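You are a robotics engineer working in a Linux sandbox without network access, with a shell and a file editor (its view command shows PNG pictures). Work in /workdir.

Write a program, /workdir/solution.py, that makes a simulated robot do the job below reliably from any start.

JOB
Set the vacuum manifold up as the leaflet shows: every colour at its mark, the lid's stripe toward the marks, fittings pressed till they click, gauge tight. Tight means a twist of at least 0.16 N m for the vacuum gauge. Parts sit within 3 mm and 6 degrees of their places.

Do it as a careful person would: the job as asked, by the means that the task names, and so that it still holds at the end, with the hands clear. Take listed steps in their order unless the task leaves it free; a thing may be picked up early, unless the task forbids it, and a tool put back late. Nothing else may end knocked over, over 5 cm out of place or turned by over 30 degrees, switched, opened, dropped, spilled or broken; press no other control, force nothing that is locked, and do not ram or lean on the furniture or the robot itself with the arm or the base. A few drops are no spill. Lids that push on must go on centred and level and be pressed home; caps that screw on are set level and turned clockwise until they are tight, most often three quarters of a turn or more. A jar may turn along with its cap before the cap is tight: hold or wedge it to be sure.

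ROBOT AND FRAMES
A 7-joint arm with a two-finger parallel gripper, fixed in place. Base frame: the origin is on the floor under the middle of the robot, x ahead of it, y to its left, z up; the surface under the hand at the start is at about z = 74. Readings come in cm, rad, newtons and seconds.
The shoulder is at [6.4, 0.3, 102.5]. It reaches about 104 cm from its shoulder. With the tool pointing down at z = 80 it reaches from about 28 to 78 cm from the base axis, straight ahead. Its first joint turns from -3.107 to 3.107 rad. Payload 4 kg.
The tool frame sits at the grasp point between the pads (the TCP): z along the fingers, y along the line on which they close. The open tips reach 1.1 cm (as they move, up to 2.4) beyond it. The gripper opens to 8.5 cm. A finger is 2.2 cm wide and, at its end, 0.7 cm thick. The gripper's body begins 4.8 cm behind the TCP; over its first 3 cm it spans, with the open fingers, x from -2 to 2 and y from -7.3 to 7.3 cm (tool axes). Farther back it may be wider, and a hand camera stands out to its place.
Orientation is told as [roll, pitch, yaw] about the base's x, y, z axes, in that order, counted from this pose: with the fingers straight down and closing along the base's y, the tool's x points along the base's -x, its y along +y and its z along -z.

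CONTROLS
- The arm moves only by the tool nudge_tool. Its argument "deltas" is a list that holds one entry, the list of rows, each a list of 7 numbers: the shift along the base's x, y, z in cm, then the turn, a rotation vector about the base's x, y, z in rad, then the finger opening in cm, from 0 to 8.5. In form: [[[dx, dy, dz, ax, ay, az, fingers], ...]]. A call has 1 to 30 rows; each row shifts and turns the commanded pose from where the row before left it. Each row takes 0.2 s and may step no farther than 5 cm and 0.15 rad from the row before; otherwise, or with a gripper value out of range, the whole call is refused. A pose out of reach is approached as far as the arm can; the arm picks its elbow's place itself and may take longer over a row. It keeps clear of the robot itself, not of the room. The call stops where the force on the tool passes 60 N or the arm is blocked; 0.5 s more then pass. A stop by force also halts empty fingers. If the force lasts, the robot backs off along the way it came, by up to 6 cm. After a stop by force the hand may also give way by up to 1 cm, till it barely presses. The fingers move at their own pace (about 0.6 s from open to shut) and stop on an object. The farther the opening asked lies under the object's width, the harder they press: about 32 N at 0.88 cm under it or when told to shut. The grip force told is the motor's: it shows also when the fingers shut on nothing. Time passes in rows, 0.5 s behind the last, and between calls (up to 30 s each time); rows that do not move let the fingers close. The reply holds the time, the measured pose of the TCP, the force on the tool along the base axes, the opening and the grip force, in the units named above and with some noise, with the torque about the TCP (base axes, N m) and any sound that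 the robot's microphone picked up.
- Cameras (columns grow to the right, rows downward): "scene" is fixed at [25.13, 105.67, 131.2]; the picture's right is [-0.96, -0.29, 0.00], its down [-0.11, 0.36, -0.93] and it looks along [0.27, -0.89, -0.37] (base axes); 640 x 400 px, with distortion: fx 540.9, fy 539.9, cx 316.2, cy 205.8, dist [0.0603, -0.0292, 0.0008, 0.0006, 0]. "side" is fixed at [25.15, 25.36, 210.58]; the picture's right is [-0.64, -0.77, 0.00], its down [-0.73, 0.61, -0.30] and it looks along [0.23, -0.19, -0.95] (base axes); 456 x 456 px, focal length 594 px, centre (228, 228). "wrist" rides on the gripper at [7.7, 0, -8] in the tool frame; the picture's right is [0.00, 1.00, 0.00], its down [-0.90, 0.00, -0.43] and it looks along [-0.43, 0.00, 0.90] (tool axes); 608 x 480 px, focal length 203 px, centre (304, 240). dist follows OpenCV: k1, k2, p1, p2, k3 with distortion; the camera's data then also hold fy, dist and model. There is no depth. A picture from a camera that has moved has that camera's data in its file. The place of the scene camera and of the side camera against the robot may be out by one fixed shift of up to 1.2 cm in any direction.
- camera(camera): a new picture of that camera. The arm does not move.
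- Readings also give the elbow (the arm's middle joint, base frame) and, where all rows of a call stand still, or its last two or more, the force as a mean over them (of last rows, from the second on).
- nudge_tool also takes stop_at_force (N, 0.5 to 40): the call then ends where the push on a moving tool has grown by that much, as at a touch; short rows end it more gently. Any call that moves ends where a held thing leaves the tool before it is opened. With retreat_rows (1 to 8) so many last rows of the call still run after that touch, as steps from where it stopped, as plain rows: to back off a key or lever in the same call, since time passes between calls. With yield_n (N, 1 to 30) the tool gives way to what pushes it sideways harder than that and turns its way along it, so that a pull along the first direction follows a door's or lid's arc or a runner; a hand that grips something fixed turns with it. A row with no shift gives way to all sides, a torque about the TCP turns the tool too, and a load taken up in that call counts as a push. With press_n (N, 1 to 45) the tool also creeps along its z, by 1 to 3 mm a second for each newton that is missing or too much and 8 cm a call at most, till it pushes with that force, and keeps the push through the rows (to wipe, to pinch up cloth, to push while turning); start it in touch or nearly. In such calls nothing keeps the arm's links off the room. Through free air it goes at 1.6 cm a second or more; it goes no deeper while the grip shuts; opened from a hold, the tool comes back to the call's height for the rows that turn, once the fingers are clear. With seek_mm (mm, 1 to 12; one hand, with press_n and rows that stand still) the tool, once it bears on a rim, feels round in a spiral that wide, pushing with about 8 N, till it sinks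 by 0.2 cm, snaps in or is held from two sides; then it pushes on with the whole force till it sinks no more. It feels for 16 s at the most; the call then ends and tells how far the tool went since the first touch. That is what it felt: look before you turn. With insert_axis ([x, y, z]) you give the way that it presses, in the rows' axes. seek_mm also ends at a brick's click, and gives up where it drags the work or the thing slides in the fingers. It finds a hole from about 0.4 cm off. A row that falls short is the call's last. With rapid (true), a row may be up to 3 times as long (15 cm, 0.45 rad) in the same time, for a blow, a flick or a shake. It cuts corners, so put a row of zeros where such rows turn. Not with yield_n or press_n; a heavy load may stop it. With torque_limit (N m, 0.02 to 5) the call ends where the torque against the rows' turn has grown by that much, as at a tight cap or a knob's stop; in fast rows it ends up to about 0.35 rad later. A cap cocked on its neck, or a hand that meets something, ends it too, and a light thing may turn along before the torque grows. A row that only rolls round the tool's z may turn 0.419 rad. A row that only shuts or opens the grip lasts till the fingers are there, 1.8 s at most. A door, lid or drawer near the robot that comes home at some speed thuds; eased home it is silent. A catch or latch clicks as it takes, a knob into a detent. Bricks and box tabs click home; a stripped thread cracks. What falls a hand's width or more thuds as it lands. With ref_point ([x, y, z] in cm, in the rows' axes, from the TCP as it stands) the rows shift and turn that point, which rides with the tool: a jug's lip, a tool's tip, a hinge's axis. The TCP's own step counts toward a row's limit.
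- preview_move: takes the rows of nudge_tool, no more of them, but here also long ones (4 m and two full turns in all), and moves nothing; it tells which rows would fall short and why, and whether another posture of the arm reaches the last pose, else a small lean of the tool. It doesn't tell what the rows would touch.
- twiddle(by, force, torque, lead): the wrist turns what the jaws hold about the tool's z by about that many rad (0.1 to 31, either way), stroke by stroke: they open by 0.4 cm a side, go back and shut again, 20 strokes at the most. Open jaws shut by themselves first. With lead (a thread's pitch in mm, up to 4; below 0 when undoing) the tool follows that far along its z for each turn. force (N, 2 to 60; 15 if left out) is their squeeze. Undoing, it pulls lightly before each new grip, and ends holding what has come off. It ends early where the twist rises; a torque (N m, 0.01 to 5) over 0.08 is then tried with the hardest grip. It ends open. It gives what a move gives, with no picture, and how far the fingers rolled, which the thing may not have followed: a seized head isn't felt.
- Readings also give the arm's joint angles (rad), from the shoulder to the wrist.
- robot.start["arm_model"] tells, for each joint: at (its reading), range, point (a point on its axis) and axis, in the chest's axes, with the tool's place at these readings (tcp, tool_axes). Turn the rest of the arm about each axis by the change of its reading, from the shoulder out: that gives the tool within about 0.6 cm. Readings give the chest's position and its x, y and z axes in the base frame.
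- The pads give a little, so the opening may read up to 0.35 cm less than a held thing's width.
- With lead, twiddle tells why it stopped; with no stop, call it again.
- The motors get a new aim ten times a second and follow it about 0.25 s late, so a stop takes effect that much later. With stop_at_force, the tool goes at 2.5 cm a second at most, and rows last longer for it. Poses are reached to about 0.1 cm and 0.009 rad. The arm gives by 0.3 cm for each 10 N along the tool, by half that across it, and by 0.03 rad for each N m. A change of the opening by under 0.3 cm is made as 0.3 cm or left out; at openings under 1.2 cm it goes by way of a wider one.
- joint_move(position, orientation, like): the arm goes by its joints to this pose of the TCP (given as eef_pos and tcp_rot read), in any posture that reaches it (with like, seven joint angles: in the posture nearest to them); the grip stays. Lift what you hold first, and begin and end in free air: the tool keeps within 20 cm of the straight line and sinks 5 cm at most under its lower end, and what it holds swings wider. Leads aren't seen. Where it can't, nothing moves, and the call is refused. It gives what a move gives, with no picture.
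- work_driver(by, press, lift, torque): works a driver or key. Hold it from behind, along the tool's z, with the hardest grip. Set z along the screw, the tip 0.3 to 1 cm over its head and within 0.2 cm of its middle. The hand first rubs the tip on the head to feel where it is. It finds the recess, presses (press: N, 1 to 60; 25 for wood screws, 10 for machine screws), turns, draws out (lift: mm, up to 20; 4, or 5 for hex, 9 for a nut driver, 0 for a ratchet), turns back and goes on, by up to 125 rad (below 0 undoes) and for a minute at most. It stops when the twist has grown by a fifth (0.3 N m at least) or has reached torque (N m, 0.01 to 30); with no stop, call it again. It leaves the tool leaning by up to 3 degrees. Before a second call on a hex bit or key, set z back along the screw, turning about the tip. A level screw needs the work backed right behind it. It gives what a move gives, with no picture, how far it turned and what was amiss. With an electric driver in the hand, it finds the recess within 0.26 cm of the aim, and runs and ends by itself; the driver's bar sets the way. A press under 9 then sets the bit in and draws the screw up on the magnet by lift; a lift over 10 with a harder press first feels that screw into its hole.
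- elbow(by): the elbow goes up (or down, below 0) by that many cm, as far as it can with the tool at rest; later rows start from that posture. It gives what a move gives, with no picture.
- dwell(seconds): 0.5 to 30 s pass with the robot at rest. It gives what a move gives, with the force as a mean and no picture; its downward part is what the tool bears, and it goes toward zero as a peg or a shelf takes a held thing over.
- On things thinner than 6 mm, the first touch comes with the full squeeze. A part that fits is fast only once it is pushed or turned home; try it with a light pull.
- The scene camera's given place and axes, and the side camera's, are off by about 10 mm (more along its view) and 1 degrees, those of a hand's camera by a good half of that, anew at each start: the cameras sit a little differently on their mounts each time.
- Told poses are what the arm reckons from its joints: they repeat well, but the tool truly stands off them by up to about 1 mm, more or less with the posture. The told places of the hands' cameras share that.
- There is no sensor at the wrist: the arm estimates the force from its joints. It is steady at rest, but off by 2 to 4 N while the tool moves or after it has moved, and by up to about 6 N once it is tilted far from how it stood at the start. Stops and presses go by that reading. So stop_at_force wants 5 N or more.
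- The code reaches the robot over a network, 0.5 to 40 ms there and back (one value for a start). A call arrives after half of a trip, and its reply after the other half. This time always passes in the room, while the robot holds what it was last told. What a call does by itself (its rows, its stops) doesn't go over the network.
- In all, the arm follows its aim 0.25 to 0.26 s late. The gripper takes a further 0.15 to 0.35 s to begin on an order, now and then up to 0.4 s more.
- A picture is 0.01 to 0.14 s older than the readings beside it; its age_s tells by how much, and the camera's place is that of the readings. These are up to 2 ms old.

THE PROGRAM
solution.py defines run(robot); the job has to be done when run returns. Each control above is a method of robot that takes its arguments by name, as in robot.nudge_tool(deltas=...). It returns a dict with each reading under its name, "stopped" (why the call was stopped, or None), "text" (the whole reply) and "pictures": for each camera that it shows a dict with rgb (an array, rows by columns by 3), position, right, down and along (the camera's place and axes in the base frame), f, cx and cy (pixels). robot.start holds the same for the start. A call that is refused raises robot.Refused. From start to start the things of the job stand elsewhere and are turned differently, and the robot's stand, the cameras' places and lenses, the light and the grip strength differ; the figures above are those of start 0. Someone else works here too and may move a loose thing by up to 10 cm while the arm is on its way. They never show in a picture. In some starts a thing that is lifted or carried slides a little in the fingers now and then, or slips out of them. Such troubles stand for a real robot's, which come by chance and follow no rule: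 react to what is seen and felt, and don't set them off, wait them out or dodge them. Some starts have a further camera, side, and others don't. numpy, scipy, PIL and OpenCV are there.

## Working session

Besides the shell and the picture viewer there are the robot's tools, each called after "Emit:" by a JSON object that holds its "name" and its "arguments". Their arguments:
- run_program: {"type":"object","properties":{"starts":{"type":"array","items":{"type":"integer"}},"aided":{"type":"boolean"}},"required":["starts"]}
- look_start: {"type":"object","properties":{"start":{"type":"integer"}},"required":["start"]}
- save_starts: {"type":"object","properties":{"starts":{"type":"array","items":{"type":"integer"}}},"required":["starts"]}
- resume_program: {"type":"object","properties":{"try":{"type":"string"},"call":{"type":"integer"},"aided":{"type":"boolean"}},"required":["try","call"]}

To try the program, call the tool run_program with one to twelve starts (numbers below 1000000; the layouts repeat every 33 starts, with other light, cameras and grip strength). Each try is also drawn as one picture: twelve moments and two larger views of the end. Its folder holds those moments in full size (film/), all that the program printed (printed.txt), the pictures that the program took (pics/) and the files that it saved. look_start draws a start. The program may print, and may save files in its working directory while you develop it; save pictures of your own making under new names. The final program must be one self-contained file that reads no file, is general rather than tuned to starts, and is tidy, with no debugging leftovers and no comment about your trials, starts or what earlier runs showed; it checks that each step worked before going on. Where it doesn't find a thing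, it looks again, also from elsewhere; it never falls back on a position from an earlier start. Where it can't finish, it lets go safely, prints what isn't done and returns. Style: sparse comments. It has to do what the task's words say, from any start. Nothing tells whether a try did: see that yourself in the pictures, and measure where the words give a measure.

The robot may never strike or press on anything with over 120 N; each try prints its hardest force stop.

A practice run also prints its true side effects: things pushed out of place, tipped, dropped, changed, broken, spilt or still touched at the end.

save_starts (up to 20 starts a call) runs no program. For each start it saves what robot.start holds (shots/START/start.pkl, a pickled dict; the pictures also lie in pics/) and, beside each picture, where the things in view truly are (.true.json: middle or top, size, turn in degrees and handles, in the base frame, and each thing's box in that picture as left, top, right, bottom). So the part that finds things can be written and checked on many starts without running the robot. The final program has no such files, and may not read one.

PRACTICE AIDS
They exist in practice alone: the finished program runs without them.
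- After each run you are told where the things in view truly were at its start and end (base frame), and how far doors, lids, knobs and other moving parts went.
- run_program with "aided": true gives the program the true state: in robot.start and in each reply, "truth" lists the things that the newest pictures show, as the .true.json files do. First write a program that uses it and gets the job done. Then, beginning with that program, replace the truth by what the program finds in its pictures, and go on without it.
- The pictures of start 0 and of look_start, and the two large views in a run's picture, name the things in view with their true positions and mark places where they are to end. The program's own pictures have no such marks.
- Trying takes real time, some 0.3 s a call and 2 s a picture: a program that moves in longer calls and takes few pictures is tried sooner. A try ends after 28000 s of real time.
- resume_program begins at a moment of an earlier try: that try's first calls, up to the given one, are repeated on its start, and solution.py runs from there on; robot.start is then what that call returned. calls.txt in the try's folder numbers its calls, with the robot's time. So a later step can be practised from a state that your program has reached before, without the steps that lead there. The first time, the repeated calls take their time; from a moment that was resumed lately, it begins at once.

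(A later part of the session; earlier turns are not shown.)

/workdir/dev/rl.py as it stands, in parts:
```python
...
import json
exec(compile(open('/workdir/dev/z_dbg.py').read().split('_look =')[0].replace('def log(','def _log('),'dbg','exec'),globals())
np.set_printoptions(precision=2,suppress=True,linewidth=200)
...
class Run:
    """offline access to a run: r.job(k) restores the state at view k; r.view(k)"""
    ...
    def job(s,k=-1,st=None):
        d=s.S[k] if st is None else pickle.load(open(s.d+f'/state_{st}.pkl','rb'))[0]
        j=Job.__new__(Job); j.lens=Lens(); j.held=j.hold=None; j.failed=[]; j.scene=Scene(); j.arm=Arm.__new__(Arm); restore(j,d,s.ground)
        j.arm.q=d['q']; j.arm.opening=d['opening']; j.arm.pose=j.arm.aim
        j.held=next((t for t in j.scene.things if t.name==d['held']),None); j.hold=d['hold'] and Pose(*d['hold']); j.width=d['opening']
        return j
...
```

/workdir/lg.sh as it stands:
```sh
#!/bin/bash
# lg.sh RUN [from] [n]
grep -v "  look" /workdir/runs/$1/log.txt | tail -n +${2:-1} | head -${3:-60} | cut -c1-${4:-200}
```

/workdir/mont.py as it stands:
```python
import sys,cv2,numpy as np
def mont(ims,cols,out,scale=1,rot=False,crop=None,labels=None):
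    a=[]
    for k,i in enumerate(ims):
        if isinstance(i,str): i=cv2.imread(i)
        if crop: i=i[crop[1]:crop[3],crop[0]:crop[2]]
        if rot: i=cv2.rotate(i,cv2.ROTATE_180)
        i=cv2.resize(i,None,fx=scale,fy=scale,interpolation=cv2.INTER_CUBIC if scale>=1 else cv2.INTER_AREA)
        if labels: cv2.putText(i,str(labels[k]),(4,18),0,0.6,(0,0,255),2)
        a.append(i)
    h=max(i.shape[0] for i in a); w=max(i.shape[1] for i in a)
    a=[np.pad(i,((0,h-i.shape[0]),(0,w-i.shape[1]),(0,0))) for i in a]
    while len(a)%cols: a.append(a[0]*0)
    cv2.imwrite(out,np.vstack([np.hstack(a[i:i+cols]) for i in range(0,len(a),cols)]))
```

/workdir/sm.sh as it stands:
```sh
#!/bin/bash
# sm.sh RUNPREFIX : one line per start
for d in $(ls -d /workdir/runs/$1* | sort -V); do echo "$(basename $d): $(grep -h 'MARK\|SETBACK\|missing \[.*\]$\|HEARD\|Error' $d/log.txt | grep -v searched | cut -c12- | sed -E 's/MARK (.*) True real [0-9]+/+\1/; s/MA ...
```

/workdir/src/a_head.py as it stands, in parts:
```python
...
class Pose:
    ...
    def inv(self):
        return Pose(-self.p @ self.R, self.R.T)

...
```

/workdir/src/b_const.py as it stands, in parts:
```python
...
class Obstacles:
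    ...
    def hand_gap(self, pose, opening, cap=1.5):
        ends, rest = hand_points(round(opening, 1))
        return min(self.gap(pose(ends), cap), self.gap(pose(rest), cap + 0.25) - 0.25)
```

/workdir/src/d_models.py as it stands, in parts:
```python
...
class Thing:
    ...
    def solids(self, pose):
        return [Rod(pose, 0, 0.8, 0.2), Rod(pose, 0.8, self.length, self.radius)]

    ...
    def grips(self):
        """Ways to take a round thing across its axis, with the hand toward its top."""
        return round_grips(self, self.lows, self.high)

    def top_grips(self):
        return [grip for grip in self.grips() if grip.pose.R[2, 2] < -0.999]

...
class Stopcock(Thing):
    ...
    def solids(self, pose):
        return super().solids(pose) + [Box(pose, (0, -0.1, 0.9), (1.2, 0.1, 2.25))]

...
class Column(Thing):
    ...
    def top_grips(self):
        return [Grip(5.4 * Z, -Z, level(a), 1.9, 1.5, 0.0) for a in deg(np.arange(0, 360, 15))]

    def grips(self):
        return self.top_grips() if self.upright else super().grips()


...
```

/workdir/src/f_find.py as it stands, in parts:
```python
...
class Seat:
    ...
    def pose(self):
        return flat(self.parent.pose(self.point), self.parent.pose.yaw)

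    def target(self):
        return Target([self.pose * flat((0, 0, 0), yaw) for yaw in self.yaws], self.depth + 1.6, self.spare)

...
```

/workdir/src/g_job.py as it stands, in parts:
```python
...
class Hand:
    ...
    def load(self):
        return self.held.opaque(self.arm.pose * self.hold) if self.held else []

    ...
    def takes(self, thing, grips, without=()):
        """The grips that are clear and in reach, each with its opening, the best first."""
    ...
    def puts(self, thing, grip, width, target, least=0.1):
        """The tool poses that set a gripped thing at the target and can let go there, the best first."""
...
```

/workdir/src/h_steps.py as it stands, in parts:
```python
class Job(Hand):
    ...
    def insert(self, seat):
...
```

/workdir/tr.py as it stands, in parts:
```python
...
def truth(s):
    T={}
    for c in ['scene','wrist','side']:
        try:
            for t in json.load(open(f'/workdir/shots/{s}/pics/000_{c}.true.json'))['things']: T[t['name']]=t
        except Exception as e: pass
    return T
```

```bash
cd /workdir; ./sm.sh 032; cat dev/lib.py dev/why.py tr.py; nproc; free -g
```

```text
032_start0: S 121 missing ['pC'] 5x!no grip FAIL(gauge) 5x!no grip FAIL(rack) MARK end real 425  [425s]
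032_start2: S 116 missing [] +gauge +rack +redT +yT +gT +bT +pT +lid ~snap +yS ~snap +pS ~snap +plug ~snap +redS ~snap +gS ~snap +bS ~snap +yC ~snap +redC ~snap +gC ~snap +pC ~snap +bC MARK end real 1780  [1780s]
032_start4: S 124 missing [] +gauge +rack +redT +yT +gT +bT +pT +lid ~snap +redS !not found ~snap +pS ~snap +gS ~snap +bS ~thud !no grip ~snap +plug 4x!no place to look from FAIL(yS) !not found ~thud ~snap +pC ~snap +bC ~thud 2x!no place to look from 2x!no grip ~snap +redC !no grip FAIL(yC) FAIL(gC) MARK end real 3458  [3458s]
032_start9: S 143 missing ['pC'] +gauge +rack +redT +yT +gT +bT +pT +lid ~snap +bS !it does not go in ~snap +plug !the held thing left the tool ~snap +yS ~thud !the held thing left the tool ~snap +redS ~snap +pS ~snap +gS ~snap +pC !it slides in the fingers ~snap +yC ~snap +gC ~snap +redC !it slides in the fingers ~snap +bC MARK end real 2788  [2788s]
032_start12: S 129 missing [] +gauge +rack +redT +yT +gT +bT +pT +lid ~snap +bS ~snap +gS ~snap +plug ~snap +redS ~snap +pS !the held thing left the tool ~snap +yS ~thud !no grip ~snap +gC ~snap +bC 2x~thud ~pop ~snap 2x~thud !the held thing left the tool ~snap +yC 2x~thud ~snap +redC 2x!not found FAIL(pC) MARK end real 4277  [4277s]
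032_start15: S 119 missing [] 5x!no grip from above FAIL(gauge) +rack +redT +yT +gT +bT +pT +lid !not found ~snap +redS ~snap +yS ~snap +pS ~snap +plug ~snap +bS ~snap +gS 3x!no grip !not found 20x!no grip FAIL(redC) FAIL(yC) FAIL(gC) FAIL(bC) FAIL(pC) MARK end real 2138  [2138s]
032_start22: S 139 missing [] +gauge !the held thing left the tool +rack +redT +yT +gT +bT +pT +lid ~snap +yS ~thud !not found ~snap +redS ~snap +gS !the held thing left the tool ~snap +pS ~snap +bS 2x!not found FAIL(plug) ~snap +gC ~snap +bC ~thud !the force on the tool changed by as much as was asked ~thud ~snap +yC !no grip !not found 3x!no grip !not found ~snap +redC FAIL(pC) MARK end real 3882  [3882s]
import sys,glob,pickle,os
sys.path.insert(0,'/workdir')
_ns={}
for _f in sorted(glob.glob('/workdir/src/[a-y]_*.py')):
    exec(compile(open(_f).read(),_f,'exec'),globals())
from mont import mont
np.set_printoptions(precision=3,suppress=True,linewidth=200)
def draw(view,items,centre=None,half=40,zoom=5,blockers=()):
    im=np.clip(view.rgb*255,0,255).astype(np.uint8)[:,:,::-1]
    if centre is None: c=view.centre; 
    else: c=view.project(centre)[0]
    hx,hy=(half,half) if np.isscalar(half) else half
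    M=np.array([[zoom,0,zoom*(hx-c[0])],[0,zoom,zoom*(hy-c[1])]],float)
    im=cv2.warpAffine(im,M,(int(2*hx*zoom),int(2*hy*zoom)),flags=cv2.INTER_CUBIC)
    for model,pose in items:
        P,uv,n,o=outline(model,pose,view,1.5,blockers)
        for u in uv@M[:,:2].T+M[:,2]: cv2.circle(im,(int(round(u[0])),int(round(u[1]))),1 if zoom>2 else 0,(255,0,255),-1)
    return im
from scipy.optimize import least_squares
def hull_dist(view,pts,uv):
    a=view.project(pts)[0]; o=cv2.convexHull(a.astype(np.float32),returnPoints=False).ravel(); a=a[o]
    s=np.roll(a,-1,0)-a; n=np.c_[s[:,1],-s[:,0]]/(np.linalg.norm(s,axis=1)[:,None]+1e-9)
    return (uv@n.T-(a*n).sum(1)).max(1)
def measure(fn,par,inst,sig=(1,1,1,.1,.1,.3),reaches=(5,3,2,2),blockers=(),psig=0.3,quiet=False):
    """inst: list of [pose, views, extra kwargs]"""
    names=list(par); p=np.array([par[k] for k in names],float); p0=p.copy(); sig=np.array(sig,float)
    poses=[i[0] for i in inst]
    for reach in reaches:
        obs=[]
        for j,i in enumerate(inst):
            m=fn(**dict(zip(names,p)),**(i[2] if len(i)>2 else {}))
            for v in i[1]:
                P,uv,n,o=outline(m,poses[j],v,1.5,blockers)
                if not len(uv): continue
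                off,s=find_edges(m,v,uv,n,o,reach); k=s>0.4
                obs.append((j,v,(uv+n*off[:,None])[k],o[k]))
        def res(x):
            out=[(x[:len(p)]-p0)/psig]; ms=[fn(**dict(zip(names,x[:len(p)])),**(i[2] if len(i)>2 else {})) for i in inst]
            T=[poses[j].moved(x[len(p)+6*j:len(p)+6*j+6]) for j in range(len(inst))]
            for j in range(len(inst)): out.append(x[len(p)+6*j:len(p)+6*j+6]/sig)
            for j,v,uv,o in obs:
                for k in set(o): out.append(hull_dist(v,T[j](ms[j][k].points),uv[o==k]))
            return np.concatenate(out)
        r=least_squares(res,np.r_[p,np.zeros(6*len(inst))],loss='cauchy',f_scale=reach/4,max_nfev=12,diff_step=None)
        p=r.x[:len(p)]; poses=[poses[j].moved(r.x[len(p)+6*j:len(p)+6*j+6]) for j in range(len(inst))]
    if not quiet:
        print({k:round(float(v),3) for k,v in zip(names,p)},'mad %.2f'%np.median(np.abs(r.fun)))
        for q in poses: print('   ',q.p,'yaw %.1f'%np.degrees(q.yaw),'z',q.R[:,2])
    return dict(zip(names,p)),poses
def load(run,mount=None):
    L=pickle.load(open(glob.glob(f'/workdir/runs/{run}*/log.pkl')[0],'rb'))
    lens=Lens()
    if mount: lens.mount=Pose(*pickle.load(open(mount,'rb')))
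    return L,[View(l,l['opening'],lens) for l in L if 'right' in l and l['rgb'].shape[1]==608]
def loadx(run):
    d=f'/workdir/runs/{run}'
    L=pickle.load(open(d+'/log.pkl','rb')); st=pickle.load(open(d+'/state.pkl','rb'))
    lens=Lens(); lens.mount=Pose(*st['mount']); lens.table=st['table']
    return [View(l,l['opening'],lens) for l in L],Pose(*st['tank'])

def wire(view,solids,scale=1):
    im=np.clip(view.rgb*255,0,255).astype(np.uint8)[:,:,::-1].copy(); im=cv2.resize(im,None,fx=scale,fy=scale)
    for b in solids:
        c=corners(-b.half,b.half)
        for i,j in combinations(range(8),2):
            if (c[i]!=c[j]).sum()==1:
                uv,d=view.project(b.pose(np.linspace(c[i],c[j],40)))
                for u in uv[d>1]*scale: cv2.circle(im,(int(u[0]),int(u[1])),1,(255,0,255),-1)
    return im
def log(*a): pass
def mark(*a): pass
from cl import *
def why(name):
    j=get(name); sc=j.scene
    todo=clear(j,name)
    for t in todo:
        others=[o for o in todo if o is not t]
        for lab,g in (('grips',t.grips()),('spare',t.spare_grips())):
            tk=j.takes(t,g); tk2=j.takes(t,g,others)
            inreach=sum(26<np.linalg.norm(wrist(t.pose*x.pose))<72 for x in g)
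            ob=sc.obstacles(t,*others)
            best=max([min(ob.hand_gap(t.pose*x.pose,x.width+0.35,0.8),ob.hand_gap(t.pose*x.pose,x.width,0.8)) for x in g if 26<np.linalg.norm(wrist(t.pose*x.pose))<72],default=-9)
            print('  ',short(t),t.centre.round(1),'r %.0f'%np.hypot(*t.centre[:2]),lab,len(g),'inreach',inreach,'takes',len(tk),'alone',len(tk2),'reachable',sum(reachable(t.pose*x.pose) for x,_ in tk2),'bestgap alone %.2f'%best)
for a in sys.argv[1:]: why(a)
import json
def truth(s):
    T={}
    for c in ['scene','wrist','side']:
        try:
            for t in json.load(open(f'/workdir/shots/{s}/pics/000_{c}.true.json'))['things']: T[t['name']]=t
        except Exception as e: pass
    return T
2
               total        used        free      shared  buff/cache   available
Mem:               3           0           3           0           0           3
Swap:              0           0           0
```

```bash
cd /workdir; ./lg.sh 032_start0 1 50 220
```

```text
   5    10 calibrated 1 mad 0.14 [71.54 -6.5  74.  ] [ 7.67 -0.   -7.88]
  17    33 calibrated 2 mad 0.15 [71.36 -6.51 74.  ] [ 7.61  0.   -7.92]
  27    45 MARK survey real 121
  27    45 missing ['purple column']
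  27    45 gauge trouble 0.2
  31    72   refit lid tray 0.57 526 [ 0.05  0.01 -0.  ]
  31    72   refit gauge 0.75 549 [ 0.02 -0.02  0.04]
  31    72   searched ['purple column'] missing ['purple column']
  31    72   at [ 53.29 -43.9   75.08] [-0. -0.  1.] yaw -0.1 merit 0.75 seat [ 70.27 -22.47  80.6 ]
  31    72   hindered by []
  31    72   SETBACK no grip
  33    94 gauge trouble 1.4
  37    98   refit lid tray 0.57 522 [-0.04 -0.    0.  ]
  37    98   refit gauge 0.75 548 [-0.02 -0.02  0.01]
  37    98   searched ['purple column'] missing ['purple column']
  37    98   at [ 53.27 -43.92  75.09] [-0.  0.  1.] yaw -0.1 merit 0.75 seat [ 70.27 -22.47  80.6 ]
  37    98   hindered by []
  37    98   SETBACK no grip
  39   119 gauge trouble 2.6
  43   123   refit lid tray 0.59 522 [ 0.02 -0.01  0.  ]
  43   123   refit gauge 0.74 546 [ 0.02 -0.01  0.  ]
  43   123   searched ['purple column'] missing ['purple column']
  43   123   at [ 53.29 -43.93  75.09] [-0.  0.  1.] yaw -0.1 merit 0.74 seat [ 70.27 -22.47  80.6 ]
  43   123   hindered by []
  43   123   SETBACK no grip
  45   145 gauge trouble 3.8
  49   148   refit lid tray 0.62 521 [-0.    0.01 -0.  ]
  49   148   refit gauge 0.74 547 [-0.01  0.02 -0.02]
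  49   148   searched ['purple column'] missing ['purple column']
  49   148   at [ 53.28 -43.91  75.08] [-0.  0.  1.] yaw -0.1 merit 0.74 seat [ 70.27 -22.47  80.6 ]
  49   148   hindered by []
  49   148   SETBACK no grip
  51   170 gauge trouble 5.0
  55   173   refit lid tray 0.61 524 [-0.01 -0.01 -0.  ]
  55   173   refit gauge 0.74 552 [-0. -0. -0.]
  55   173   searched ['purple column'] missing ['purple column']
  55   173   at [ 53.28 -43.91  75.07] [-0.  0.  1.] yaw -0.1 merit 0.74 seat [ 70.27 -22.47  80.6 ]
  55   173   hindered by []
  55   173   SETBACK no grip
  57   194 MARK gauge False real 310
  57   194 rack trouble 0.2
  61   198   refit lid 0.50 615 [-0.22 -0.2  -0.45]
  61   198   refit rack 0.40 804 [-0.04  0.01 -0.01]
  61   198   refit lid tray 0.66 351 [-0.19 -0.    0.  ]
  61   198   searched ['purple column'] missing ['purple column']
  61   198   at [ 71.81 -41.57  75.05] [-0. -0.  1.] yaw -101.2 merit 0.40 seat [71.36 -6.51 75.35]
  61   198   hindered by []
  61   198   SETBACK no grip
  63   209 rack trouble 1.4
  67   213   refit lid 0.71 592 [-0.14 -0.04 -0.02]
```

```bash
cd /workdir/dev; cat > /tmp/a.py <<'E'
import sys; sys.path.insert(0,'/workdir/dev')
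from rl import *
r=Run('032_start0'); j=r.job(st=57); sc=j.scene
for t in sc.things[:7]: print(t.name,t.pose.p,'%.0f'%np.degrees(t.pose.yaw))
t=sc.gauge
tk=j.takes(t,t.grips()); print(len(t.grips()),len(tk))
print([len(j.puts(t,g.pose,g.width,t.seat.target())) for g,o in tk][:40])
tool=t.pose*t.top_grips()[0].pose
for o in sc.things:
    if o.pose and o is not t:
        ob=Obstacles(o.solids(o.pose),-99); g=ob.hand_gap(tool,5,1.5); g2=ob.hand_gap(t.seat.pose*t.top_grips()[0].pose,5,1.5)
        if min(g,g2)<1.5: print(o.name,g,g2)
E
python3 /tmp/a.py; python3 - <<'E'
import sys; sys.path.insert(0,'/workdir')
from tr import truth
for k,v in truth(0).items(): print(k, {a:b for a,b in v.items() if a not in('name','box')})
E
```

```text
tank [71.36 -6.51 74.  ] -94
leaflet [65.86 -5.01 74.  ] -5
parts tray [55.88 20.15 73.98] -0
lid [ 63.74 -44.55  75.07] -94
rack [ 71.85 -41.58  75.06] -101
lid tray [ 63.73 -44.58  73.98] -4
gauge [ 53.28 -43.91  75.07] -0
864 519
[0, 0, 0, 0, 0, 0, 0, 0, 0, 0, 0, 0, 0, 0, 0, 0, 0, 0, 0, 0, 0, 0, 0, 0, 0, 0, 0, 0, 0, 0, 0, 0, 0, 0, 0, 0, 0, 0, 0, 0]
leaflet 1.5 -6.547203281418053
lid tray 0.7607324163600409 1.5
manifold tank {'centre': [70.7, -9.4, 79.1], 'size': [31.0, 11.0, 10.2], 'yaw': -94.0, 'tilt': 0, 'foot_top_z': [74.0, 84.2]}
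collection rack {'centre': [71.8, -41.3, 79.0], 'size': [21.1, 4.5, 7.9], 'yaw': 79.0, 'tilt': 0, 'foot_top_z': [75.1, 83.0]}
manifold lid {'centre': [63.7, -44.2, 76.4], 'size': [22.4, 5.8, 2.7], 'yaw': -94.0, 'tilt': 0, 'foot_top_z': [75.1, 77.8]}
red collection tube {'centre': [71.7, 24.7, 79.2], 'size': [1.6, 1.6, 7.6], 'yaw': -90.0, 'tilt': 0, 'foot_top_z': [75.4, 83.0]}
yellow collection tube {'centre': [71.7, 12.1, 79.2], 'size': [1.6, 1.6, 7.6], 'yaw': -90.0, 'tilt': 0, 'foot_top_z': [75.4, 83.0]}
green collection tube {'centre': [71.7, 20.5, 79.2], 'size': [1.6, 1.6, 7.6], 'yaw': -90.0, 'tilt': 0, 'foot_top_z': [75.4, 83.0]}
blue collection tube {'centre': [71.7, 28.9, 79.2], 'size': [1.6, 1.6, 7.6], 'yaw': -90.0, 'tilt': 0, 'foot_top_z': [75.4, 83.0]}
purple collection tube {'centre': [71.7, 16.3, 79.2], 'size': [1.6, 1.6, 7.6], 'yaw': -90.0, 'tilt': 0, 'foot_top_z': [75.4, 83.0]}
red stopcock {'centre': [48.8, 20.8, 74.5], 'size': [1.2, 1.8, 3.2], 'yaw': -149.0, 'tilt': 90, 'foot_top_z': [73.6, 75.4]}
red filter column {'centre': [49.0, 28.2, 75.5], 'size': [1.9, 1.9, 7.0], 'yaw': -108.0, 'tilt': 100, 'foot_top_z': [73.8, 77.2]}
yellow stopcock {'centre': [53.1, 18.2, 75.6], 'size': [1.2, 1.8, 3.2], 'yaw': -45.0, 'tilt': 90, 'foot_top_z': [74.7, 76.5]}
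yellow filter column {'centre': [66.5, 13.4, 75.9], 'size': [1.9, 1.9, 7.0], 'yaw': 12.0, 'tilt': 88, 'foot_top_z': [74.6, 77.2]}
green stopcock {'centre': [68.1, 22.1, 75.6], 'size': [1.2, 1.8, 3.2], 'yaw': 59.0, 'tilt': 90, 'foot_top_z': [74.7, 76.5]}
green filter column {'centre': [67.9, 29.9, 75.8], 'size': [1.9, 1.9, 7.0], 'yaw': -173.0, 'tilt': 90, 'foot_top_z': [74.7, 77.0]}
blanking plug {'centre': [51.6, -22.0, 74.6], 'size': [1.2, 1.2, 2.4], 'yaw': -13.0, 'tilt': 90, 'foot_top_z': [74.0, 75.2]}
blue stopcock {'centre': [48.6, 13.8, 74.5], 'size': [1.2, 1.8, 3.2], 'yaw': -173.0, 'tilt': 90, 'foot_top_z': [73.6, 75.4]}
```

View /workdir/start0/pics/000_scene.png

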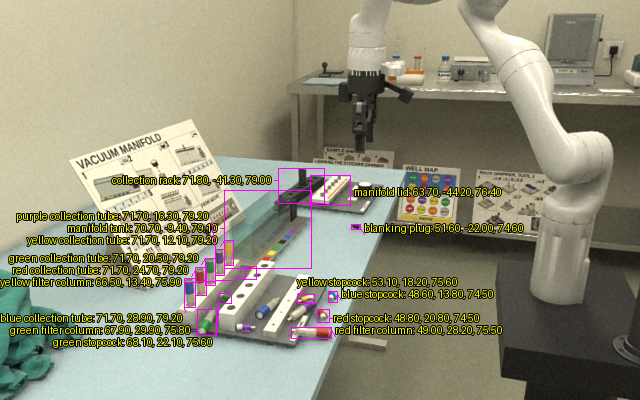

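```bash
cd /workdir/dev; cat > /tmp/a.py <<'E'
import sys; sys.path.insert(0,'/workdir/dev')
from rl import *
for d in sorted(glob.glob('/workdir/runs/026*')+glob.glob('/workdir/runs/032*')):
    st=sorted(glob.glob(d+'/state_*.pkl'),key=lambda f:int(f.split('_')[-1][:-4]))[0]
    s=pickle.load(open(st,'rb'))[0]['things']
    P=lambda n:Pose(*s[n][0])
    print(os.path.basename(d),'tank',P('tank').p[:2],'%.0f'%np.degrees(P('tank').yaw),'leaflet',P('leaflet').p[:2],'%.0f'%np.degrees(P('leaflet').yaw),'rel',(P('tank').inv()*P('leaflet')).p[:2],'%.0f'%np.degrees((P('tank').inv()*P('leaflet')).yaw))
E
python3 /tmp/a.py; cat reg.sh sv.py; ls /workdir/shots | wc -l; ls /workdir/runs/010_start25
```

```text
#!/bin/bash
(python3 sv.py 026_start{4,5,7,9} > /tmp/r1.txt 2>&1) & 
python3 tf.py c 0 2 12 15 22 25 28 31 > /tmp/r2.txt 2>&1; wait; cat /tmp/r1.txt /tmp/r2.txt | cut -c1-200
from rl import *
from tf import report
import time,resource,lib
def survey(run,extra=()):
    r=Run(run); n=[k for k,d in enumerate(r.S) if d['calls']<=min(int(f.split('_')[-1][:-4]) for f in glob.glob(r.d+'/state_*.pkl'))]
    vs=[r.view(k) for k in n]; j=r.job(n[-1]); sc=j.scene
    for t in sc.things[1:]: t.pose=None
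    t0=time.time(); sc.search(sc.things[1:],vs,j.area(),keen=0.08)
    print(run,'%.0fs'%(time.time()-t0),report(sc,int(run.split('start')[1])),resource.getrusage(0).ru_maxrss//1024,'MB')
    return r,j,vs
if __name__=='__main__':
    for a in sys.argv[1:]: survey(a)
33
calls.txt
film
film.png
log.pkl
pics
printed.txt
solution.py
state.pklTraceback (most recent call last):
  File "/tmp/a.py", line 4, in <module>
    st=sorted(glob.glob(d+'/state_*.pkl'),key=lambda f:int(f.split('_')[-1][:-4]))[0]
       ~~~~~~~~~~~~~~~~~~~~~~~~~~~~~~~~~~~~~~~~~~~~~~~~~~~~~~~~~~~~~~~~~~~~~~~~~~~^^^
IndexError: list index out of range
```

```bash
cd /workdir/dev; sed -i 's/^    st=sorted(\(.*\))\[0\]$/    st=sorted(\1)\n    if not st: continue\n    st=st[0]/' /tmp/a.py; python3 /tmp/a.py; cat tf.py | head -60
```

```text
026_start4 tank [61.18  8.29] -91 leaflet [74.68  3.29] 5 rel [ 4.85 13.55] 96
026_start5 tank [62.44 -1.89] -68 leaflet [79.44 -4.89] -5 rel [ 9.09 14.67] 63
026_start7 tank [63.61  3.77] -85 leaflet [78.61  0.27] 0 rel [ 4.89 14.61] 85
026_start9 tank [62.2   2.85] -93 leaflet [74.2   5.35] 0 rel [-3.05 11.87] 93
032_start0 tank [71.36 -6.51] -94 leaflet [65.86 -5.01] -5 rel [-1.12 -5.59] 89
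032_start12 tank [60.7  -6.93] -100 leaflet [72.7  -9.93] -5 rel [ 0.83 12.34] 95
032_start15 tank [ 73.66 -11.69] -98 leaflet [ 88.66 -11.69] 5 rel [-2.05 14.86] 103
032_start2 tank [61.82  9.  ] -102 leaflet [72.82 -2.5 ] 0 rel [ 8.91 13.19] 102
032_start22 tank [63.68 -2.51] -88 leaflet [79.68 -3.01] 10 rel [ 1.05 15.97] 98
032_start4 tank [61.15  8.36] -91 leaflet [74.65  3.36] 5 rel [ 4.86 13.55] 96
032_start9 tank [62.1   2.92] -93 leaflet [74.1   5.42] 0 rel [-3.03 11.88] 93
from lib import *
from tr import truth
import time
NAMES={'rack':'collection rack','lid':'manifold lid','plug':'blanking plug'}
def terr(th,tr):
    n=NAMES.get(th.name,th.name.replace(' tube',' collection tube').replace(' column',' filter column'))
    if n not in tr or th.pose is None: return None
    c=th.pose({Rack:(0,0,3.93),Lid:(0,0,1.33),Stopcock:(.29,0,1.6)}.get(type(th),(0,0,th.length/2))); return np.linalg.norm(c-tr[n]['centre'])
def short(th): return th.name.split()[0][:3]+(th.name.split()[-1][:3].title() if ' ' in th.name else '')
def report(sc,s):
    tr=truth(s%33); line=[]
    for th in sc.things[2:]:
        e=terr(th,tr)
        if th.pose is None: line.append(short(th)+' NONE')
        elif e is not None and e>.3: line.append('%s %.2f e%.2f!'%(short(th),th.merit,e))
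        elif th.merit<.45: line.append('%s %.2f'%(short(th),th.merit))
    return ' | '.join(line)
def scene(s,close=False):
    V,T=loadx(f'010_start{s}')
    W=[v for v in V if close or v.eye.p[2]>102]
    area=(T.p[0]-30,T.p[0]+28,-66,56); t0=time.time()
    sc=Scene(); sc.tank.pose=T; sc.ground=Ground(W); sc.search(sc.things[1:],W,area)
    print(s,'%.0fs'%(time.time()-t0),report(sc,s))
    return V,sc
if __name__=='__main__':
    import lib
    if os.environ.get('V'): lib.VERBOSE=1
    ims=[]
    for s in sys.argv[2:]:
        V,sc=scene(int(s),sys.argv[1]=='c'); items=[(o.model,o.pose) for o in sc.things if o.model and o.pose]
        ims+=[draw(V[-9],items,sc.parts_tray.pose([6,0,1]),(128,110),3),draw(V[-3],items,sc.lid_tray.pose([0,0,1]) if sc.lid_tray.pose else sc.lid.centre,(192,165),2)]
    mont(ims[:4],2,'../v/a.png')
```

```bash
cd /workdir; grep -n "trouble\|HEARD\|SETBACK\|MARK" runs/032_start4/log.txt | cut -c1-120 | sed -n '30,140p'
```

```text
300: 372   701 plug trouble 0.2
331: 420   766 plug trouble 0.4
393: 527   951   SETBACK not found
394: 529   968 purple stopcock trouble 0.2
425: 570  1019 purple stopcock trouble 0.4
441: 590  1050   HEARD snap
446: 595  1057 MARK purple stopcock True real 1196
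447: 595  1057 green stopcock trouble 0.2
460: 617  1094 green stopcock trouble 0.4
484: 645  1131 green stopcock trouble 0.6
500: 668  1179   HEARD snap
505: 673  1186 MARK green stopcock True real 1322
506: 673  1186 blue stopcock trouble 0.2
518: 695  1227 blue stopcock trouble 0.4
537: 721  1263 blue stopcock trouble 0.6
553: 739  1286   HEARD snap
558: 744  1292 MARK blue stopcock True real 1442
559: 744  1292 yellow stopcock trouble 0.2
575: 760  1338 yellow stopcock trouble 0.4
596: 787  1390 yellow stopcock trouble 0.6
607: 809  1428 yellow stopcock trouble 0.8
634: 855  1488   HEARD thud
635: 858  1491 yellow stopcock trouble 1.0
646: 872  1522   SETBACK no grip
647: 874  1554 plug trouble 2.6
658: 888  1572   HEARD snap
663: 893  1579 MARK plug True real 1765
664: 893  1579 yellow stopcock trouble 2.2
665: 901  1596   SETBACK no place to look from
666: 902  1597 yellow stopcock trouble 3.4
667: 908  1610   SETBACK no place to look from
668: 909  1611 yellow stopcock trouble 4.6
669: 915  1624   SETBACK no place to look from
670: 916  1625 yellow stopcock trouble 5.8
671: 922  1638   SETBACK no place to look from
672: 923  1639 MARK yellow stopcock False real 1839
673: 923  1639 green column trouble 0.2
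692: 949  1674 green column trouble 0.4
755:1056  1823   SETBACK not found
756:1058  1834 blue column trouble 0.2
770:1080  1869 blue column trouble 0.4
790:1107  1903 blue column trouble 0.6
836:1164  1984   HEARD thud
837:1167  1987 blue column trouble 0.8
854:1198  2051 blue column trouble 1.0
878:1227  2086 purple column trouble 0.2
899:1255  2130 purple column trouble 0.4
924:1281  2169   HEARD snap
929:1286  2176 MARK purple column True real 2398
930:1286  2176 red column trouble 0.2
943:1307  2220 blue column trouble 1.2
971:1354  2290   HEARD snap
976:1359  2297 MARK blue column True real 2543
977:1359  2297 red column trouble 0.4
999:1387  2337 red column trouble 0.6
1039:1437  2413   HEARD thud
1040:1440  2416 red column trouble 0.8
1058:1468  2479 red column trouble 1.0
1082:1499  2528 red column trouble 1.2
1120:1549  2610 red column trouble 1.4
1125:1561  2626   SETBACK no place to look from
1126:1562  2626 red column trouble 2.6
1127:1568  2638   SETBACK no place to look from
1128:1569  2638 green column trouble 2.6
1168:1619  2690   SETBACK no grip
1169:1621  2692 green column trouble 3.8
1176:1625  2695   SETBACK no grip
1177:1627  2698 red column trouble 3.8
1198:1655  2770 red column trouble 4.0
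1229:1689  2812 red column trouble 4.2
1286:1781  2938   HEARD snap
1291:1786  2945 MARK red column True real 3445
1292:1786  2945 green column trouble 5.0
1299:1791  2951   SETBACK no grip
1300:1793  2953 MARK yellow column False real 3453
1301:1793  2953 MARK green column False real 3453
1302:1797  2960 MARK end real 3458
```

```bash
cd /workdir; sed -n '300,393p;596,646p' runs/032_start4/log.txt | cut -c1-210
```

```text
 372   701 plug trouble 0.2
 375   706   look 84
 377   707   look 85
 377   707   refit plug 0.84 127 [0.03 0.13 0.03]
 377   707   at [49.07 -3.48 74.68] [-1.    0.03 -0.09] yaw 128.1 merit 0.84 seat [61.25  6.71 85.5 ]
 377   707   grip cost 1.87 open 3.00 lean 6 [ 2.12 -0.23  2.49] axis [ 1.    0.   -0.02] tried 1
 381   711   look 86
 381   711   last look 0.94 36 aside 0.06, all 0.80 [-0.   -0.   -0.03]
 384   714   at grip [-0.03 -0.02  0.02] [-0.2  2.4  0.7] None
 385   715   shut 1.23 of 1.20 32.2 [-0.2  2.4  0.7] None
 388   717   look 87
 388   717   hold firm 0.29 20 [ 0.    0.03  0.   -0.    0.   -0.   -0.    0.   -0.  ] slid 0.77 [-0.24  0.04  0.11 -0.    0.16 -0.   -0.    0.    0.  ]
 390   723   look 88
 390   723   hold firm 0.73 19 [-0.01  0.04  0.   -0.    0.   -0.    0.    0.    0.  ] slid 0.90 [-0.07  0.01  0.05 -0.    0.05 -0.    0.    0.    0.  ]
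 390   723   sight tank 0.16 18 [-0.02  0.   -0.   -0.07]
 390   723   sight lid 0.65 60 [-0.09 -0.09  0.01  0.18]
 390   723   hover error [-0.26 -0.13 -1.05  0.04  0.04  0.  ]
 392   724   look 89
 392   724   hold firm 0.74 17 [-0.01 -0.    0.   -0.   -0.   -0.   -0.   -0.    0.  ] slid 0.69 [-0.01  0.   -0.   -0.   -0.   -0.    0.    0.    0.  ]
 392   724   sight tank 0.22 16 [-0.03  0.   -0.   -0.13]
 392   724   sight lid 0.60 102 [-0.06 -0.    0.01  0.02]
 392   724   hover error [-0.14  0.01  0.05 -0.    0.    0.  ]
 394   726   over [ 0.07 -0.    1.31] tilt [0.2 0.4] F [ 2.1  1.7 -0.5]
 395   728   tap [0.07 0.02 0.52] tilt [0.1 0.4] F [3.7 0.9 0.8] True
 398   733   tap [-0.06 -0.1   0.53] tilt [0.2 0.4] F [3.3 1.3 1.8] True
 401   738   tap [-0.    0.09  0.54] tilt [0.2 0.4] F [2.6 1.8 2.2] True
 404   742   tap [0.09 0.12 0.52] tilt [0.2 0.4] F [2.9 2.  1.4] True
 407   747   tap [-0.15  0.02  0.51] tilt [0.1 0.4] F [2.4 1.5 2. ] True
 410   752   tap [-0.15 -0.23  0.51] tilt [-0.   0.5] F [3.3 1.6 1.1] True
 413   757   tap [ 0.05 -0.15  0.54] tilt [0.2 0. ] F [2.1 1.5 1.9] True
 416   762   tap [ 0.15  0.29 -0.04] tilt [-0.1  0.5] F [3.5 1.7 2.1] True
 420   766 plug trouble 0.4
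 423   772   look 90
 425   774   look 91
 425   774   refit plug 0.33 90 [-0.28  0.2   0.01]
 425   774   searched ['plug'] missing ['plug']
 427   776   look 92
 429   778   look 93
 431   780   look 94
 433   783   look 95
 435   785   look 96
 437   786   look 97
 439   789   look 98
 441   791   look 99
 441   791   tank 0.71 [-0.01 -0.02  0.  ]
 443   807   look 100
 445   808   look 101
 447   810   look 102
 449   812   look 103
 451   813   look 104
 453   814   look 105
 455   816   look 106
 457   817   look 107
 459   820   look 108
 459   820   tank 0.69 [-0.01 -0.01  0.  ]
 461   837   look 109
 463   839   look 110
 465   841   look 111
 467   844   look 112
 469   847   look 113
 471   849   look 114
 473   850   look 115
 475   852   look 116
 475   852   tank 0.74 [ 0.    0.02 -0.  ]
 477   870   look 117
 479   872   look 118
 481   874   look 119
 483   876   look 120
 485   878   look 121
 487   880   look 122
 489   882   look 123
 491   883   look 124
 493   885   look 125
 493   885   tank 0.70 [ 0.01 -0.   -0.  ]
 495   904   look 126
 497   906   look 127
 499   908   look 128
 501   911   look 129
 503   913   look 130
 505   915   look 131
 507   917   look 132
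 509   918   look 133
 509   918   tank 0.79 [ 0.01 -0.   -0.  ]
 511   936   look 134
 513   937   look 135
 515   939   look 136
 517   940   look 137
 519   942   look 138
 521   943   look 139
 523   945   look 140
 525   948   look 141
 527   951   look 142
 527   951   tank 0.73 [ 0.02 -0.01 -0.  ]
 527   951   SETBACK not found
 787  1390 yellow stopcock trouble 0.6
 790  1397   look 188
 792  1400   look 189
 792  1400   refit parts tray 0.57 19 [-0.02 -0.13 -0.  ]
 792  1400   refit yellow stopcock 0.64 200 [-0.06  0.02  0.22]
 792  1400   at [60.35 47.63 75.33] [ 1.   -0.   -0.02] yaw 92.0 merit 0.64 seat [61.14 13.3  85.5 ]
 792  1400   grip cost 3.79 open 4.35 lean 7 [-1.41  1.36  1.41] axis [-0.01  0.99  0.11] tried 1
 796  1409   look 190
 796  1409   last look 0.69 71 aside 0.03, all 0.64 [-0.    0.01 -0.02]
 799  1412   at grip [ 0.03 -0.01 -0.05] [-0.5 -0.9  0.1] None
 800  1413   shut 3.18 of 3.25 31.8 [-0.6 -0.9  0.1] None
 809  1428 yellow stopcock trouble 0.8
 812  1431   look 191
 814  1432   look 192
 814  1432   refit yellow stopcock 0.77 205 [-0.27 -0.11 -0.63]
 814  1432   at [46.98  5.23 74.6 ] [ 0.51 -0.86 -0.02] yaw 31.2 merit 0.77 seat [61.14 13.3  85.5 ]
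 814  1432   grip cost 1.30 open 2.25 lean 46 [-0.86  1.84  3.75] axis [-0.71 -0.   -0.71] tried 1
 818  1438   look 193
 818  1438   last look 0.77 67 aside 0.10, all 0.80 [0.   0.03 0.04]
 821  1441   at grip [-0.    0.05  0.03] [-1.5  1.2  0.7] None
 822  1442   shut 1.05 of 1.15 31.6 [-1.4  1.1  1.4] None
 825  1445   look 194
 825  1445   hold firm 0.37 34 [ 0.02  0.   -0.   -0.    0.   -0.   -0.01  0.   -0.  ] slid 0.43 [ 0.07  0.    0.02 -0.   -0.04  0.    0.01  0.   -0.  ]
 827  1449   look 195
 827  1449   hold firm 0.39 34 [-0.01 -0.01  0.    0.   -0.   -0.   -0.   -0.    0.  ] slid 0.38 [-0.   -0.01  0.01  0.   -0.02 -0.   -0.   -0.    0.  ]
 827  1449   sight tank 0.53 450 [-0.04 -0.04  0.07 -0.07]
 827  1449   sight lid 0.64 420 [0.03 0.   0.01 0.15]
 827  1449   hover error [-0.08 -0.01 -1.06  0.    0.   -0.  ]
 829  1451   over [-0.01 -0.01  1.26] tilt [0. 0.] F [1.5 1.3 0.9]
 830  1453   tap [ 0.   -0.04  0.82] tilt [-0.2  0.1] F [1.5 1.1 1.4] True
 833  1457   tap [0.08 0.13 0.84] tilt [0.1 0.3] F [1.7 1.7 1.6] True
 836  1461   tap [-0.05 -0.1   0.81] tilt [-0.1 -0.4] F [1.  0.3 2.3] True
 839  1465   tap [-0.2   0.08  0.82] tilt [-0.5  0.1] F [1.2 3.  1.8] True
 842  1469   tap [-0.02  0.05  0.83] tilt [ 0.1 -0.1] F [0.4 2.3 2.5] True
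 845  1474   tap [-0.12 -0.28  0.79] tilt [0.1 0.2] F [0.4 0.6 2.1] True
 848  1478   tap [ 0.1  -0.1   0.84] tilt [-0.  -0.2] F [-0.5  0.6  2.6] True
 851  1482   tap [-0.06  0.19  0.82] tilt [-0.5  0.3] F [1.5 0.9 2.4] True
 854  1487   tap [0.21 0.33 0.16] tilt [0.1 0.2] F [3.3 0.8 0. ] True
 855  1488   HEARD thud
 858  1491 yellow stopcock trouble 1.0
 865  1508   look 196
 868  1518   look 197
 868  1518   refit yellow stopcock 0.05 383 [ 0.09 -0.06  0.04]
 868  1518   refit plug 0.85 85 [-0.01 -0.08 -0.12]
 868  1518   searched ['yellow stopcock'] missing []
 870  1520   look 198
 872  1522   look 199
 872  1522   refit yellow stopcock 0.60 160 [-0.04  0.13 -0.18]
 872  1522   at [64.73  3.5  75.34] [ 0.01  1.   -0.05] yaw 174.8 merit 0.60 seat [61.16 13.3  85.5 ]
 872  1522   hindered by []
 872  1522   SETBACK no grip
```

```bash
cd /workdir/dev; python3 rl.py 032_start4 3 4 65 - 193 194 195:196 87 88:89 89:90; sed -n '825,860p' ../runs/032_start4/replies.txt | cut -c1-330 | tail -10
```

```text
851 nudge_tool {'stop_at_force': 5} 15 clock: 1481.8 | eef_pos: [59.38, 14.06, 90.03] | tcp_rot: [-0.003, -0.794, -0.328] | force: [1.5, 0.9, 2.4] | torque: [-0.03, 0.41, -0.01] | opening: 1.05 | gripper_force: 31.4 | joint angles: [-0.061, 0.806, -0.977, 2.002, 1.756, 1.213, 0.911] | elbow: [35.91, -2.63, 132.0] | joints allow 
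852 nudge_tool {} 4 clock: 1483.1 | eef_pos: [59.57, 13.83, 90.49] | tcp_rot: [0.005, -0.775, -0.342] | force: [2.1, 1.2, -0.7] | torque: [-0.23, 0.23, -0.15] | opening: 1.05 | gripper_force: 31.6 | joint angles: [-0.082, 0.794, -0.99, 1.984, 1.724, 1.194, 0.946] | elbow: [35.5, -3.19, 132.41] | joints allow a turn about the too
853 nudge_tool {} 1 clock: 1483.8 | eef_pos: [59.52, 13.88, 90.44] | tcp_rot: [-0.007, -0.782, -0.325] | force: [2.1, 1.7, -1.0] | torque: [-0.17, 0.22, -0.22] | opening: 1.05 | gripper_force: 31.9 | joint angles: [-0.075, 0.794, -0.984, 1.99, 1.733, 1.199, 0.944] | elbow: [35.49, -2.97, 132.29] | joints allow a turn about the t
854 nudge_tool {'stop_at_force': 5} 14 clock: 1486.6 | eef_pos: [59.55, 13.77, 89.39] | tcp_rot: [-0.005, -0.784, -0.324] | force: [3.3, 0.8, 0.0] | torque: [-0.18, 0.23, -0.06] | opening: 1.05 | gripper_force: 32.4 | joint angles: [-0.066, 0.813, -0.967, 2.002, 1.761, 1.197, 0.915] | elbow: [36.1, -2.79, 131.8] | joints allow a
855 nudge_tool {} 1 clock: 1487.8 | eef_pos: [59.49, 13.88, 89.37] | tcp_rot: [-0.005, -0.784, -0.324] | force: [1.7, 1.0, 0.5] | mean force: [2.3, 0.9, 0.28] | torque: [-0.09, 0.17, -0.05] | opening: 1.85 | gripper_force: 0.1 | joint angles: [-0.065, 0.813, -0.967, 2.002, 1.759, 1.199, 0.915] | elbow: [36.11, -2.71, 131.81] | j
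856 nudge_tool {} 2 clock: 1488.7 | eef_pos: [59.49, 13.87, 89.39] | tcp_rot: [-0.005, -0.784, -0.324] | force: [1.7, 1.1, 0.4] | mean force: [1.68, 1.08, 0.43] | torque: [-0.11, 0.17, -0.07] | opening: 1.85 | gripper_force: 0.1 | joint angles: [-0.065, 0.813, -0.967, 2.002, 1.759, 1.199, 0.915] | elbow: [36.11, -2.71, 131.81] |
857 nudge_tool {} 3 clock: 1489.8 | eef_pos: [58.99, 13.97, 90.69] | tcp_rot: [-0.005, -0.784, -0.324] | force: [2.8, 0.7, 0.3] | torque: [-0.05, 0.32, -0.22] | opening: 1.85 | gripper_force: 0.0 | joint angles: [-0.068, 0.78, -0.983, 2.004, 1.724, 1.197, 0.934] | elbow: [35.11, -2.81, 132.71] | joints allow a turn about the too
858 nudge_tool {} 1 clock: 1490.7 | eef_pos: [58.46, 14.19, 92.03] | tcp_rot: [-0.005, -0.784, -0.324] | force: [3.1, 0.7, 0.4] | torque: [0.01, 0.34, -0.29] | opening: 1.85 | gripper_force: 0.2 | joint angles: [-0.073, 0.747, -1.002, 2.002, 1.686, 1.196, 0.958] | elbow: [34.1, -2.9, 133.7] | joints allow a turn about the tool's
859 nudge_tool {} 1 clock: 1492.0 | eef_pos: [58.45, 14.2, 91.92] | tcp_rot: [-0.005, -0.784, -0.324] | force: [2.5, 0.2, 0.7] | mean force: [2.72, 0.41, 0.57] | torque: [0.05, 0.27, -0.17] | opening: 8.5 | gripper_force: 0.1 | joint angles: [-0.072, 0.749, -1.0, 2.002, 1.688, 1.197, 0.956] | elbow: [34.09, -2.8, 133.61] | joint
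860 nudge_tool {} 2 clock: 1493.9 | eef_pos: [58.44, 14.1, 99.99] | tcp_rot: [-0.005, -0.782, -0.325] | force: [0.6, 1.8, -0.8] | torque: [-0.15, 0.06, -0.2] | opening: 8.5 | gripper_force: 0.0 | joint angles: [-0.164, 0.606, -1.115, 1.901, 1.492, 1.196, 1.197] | elbow: [29.0, -4.69, 137.4] | joints allow a turn about the tool's
```

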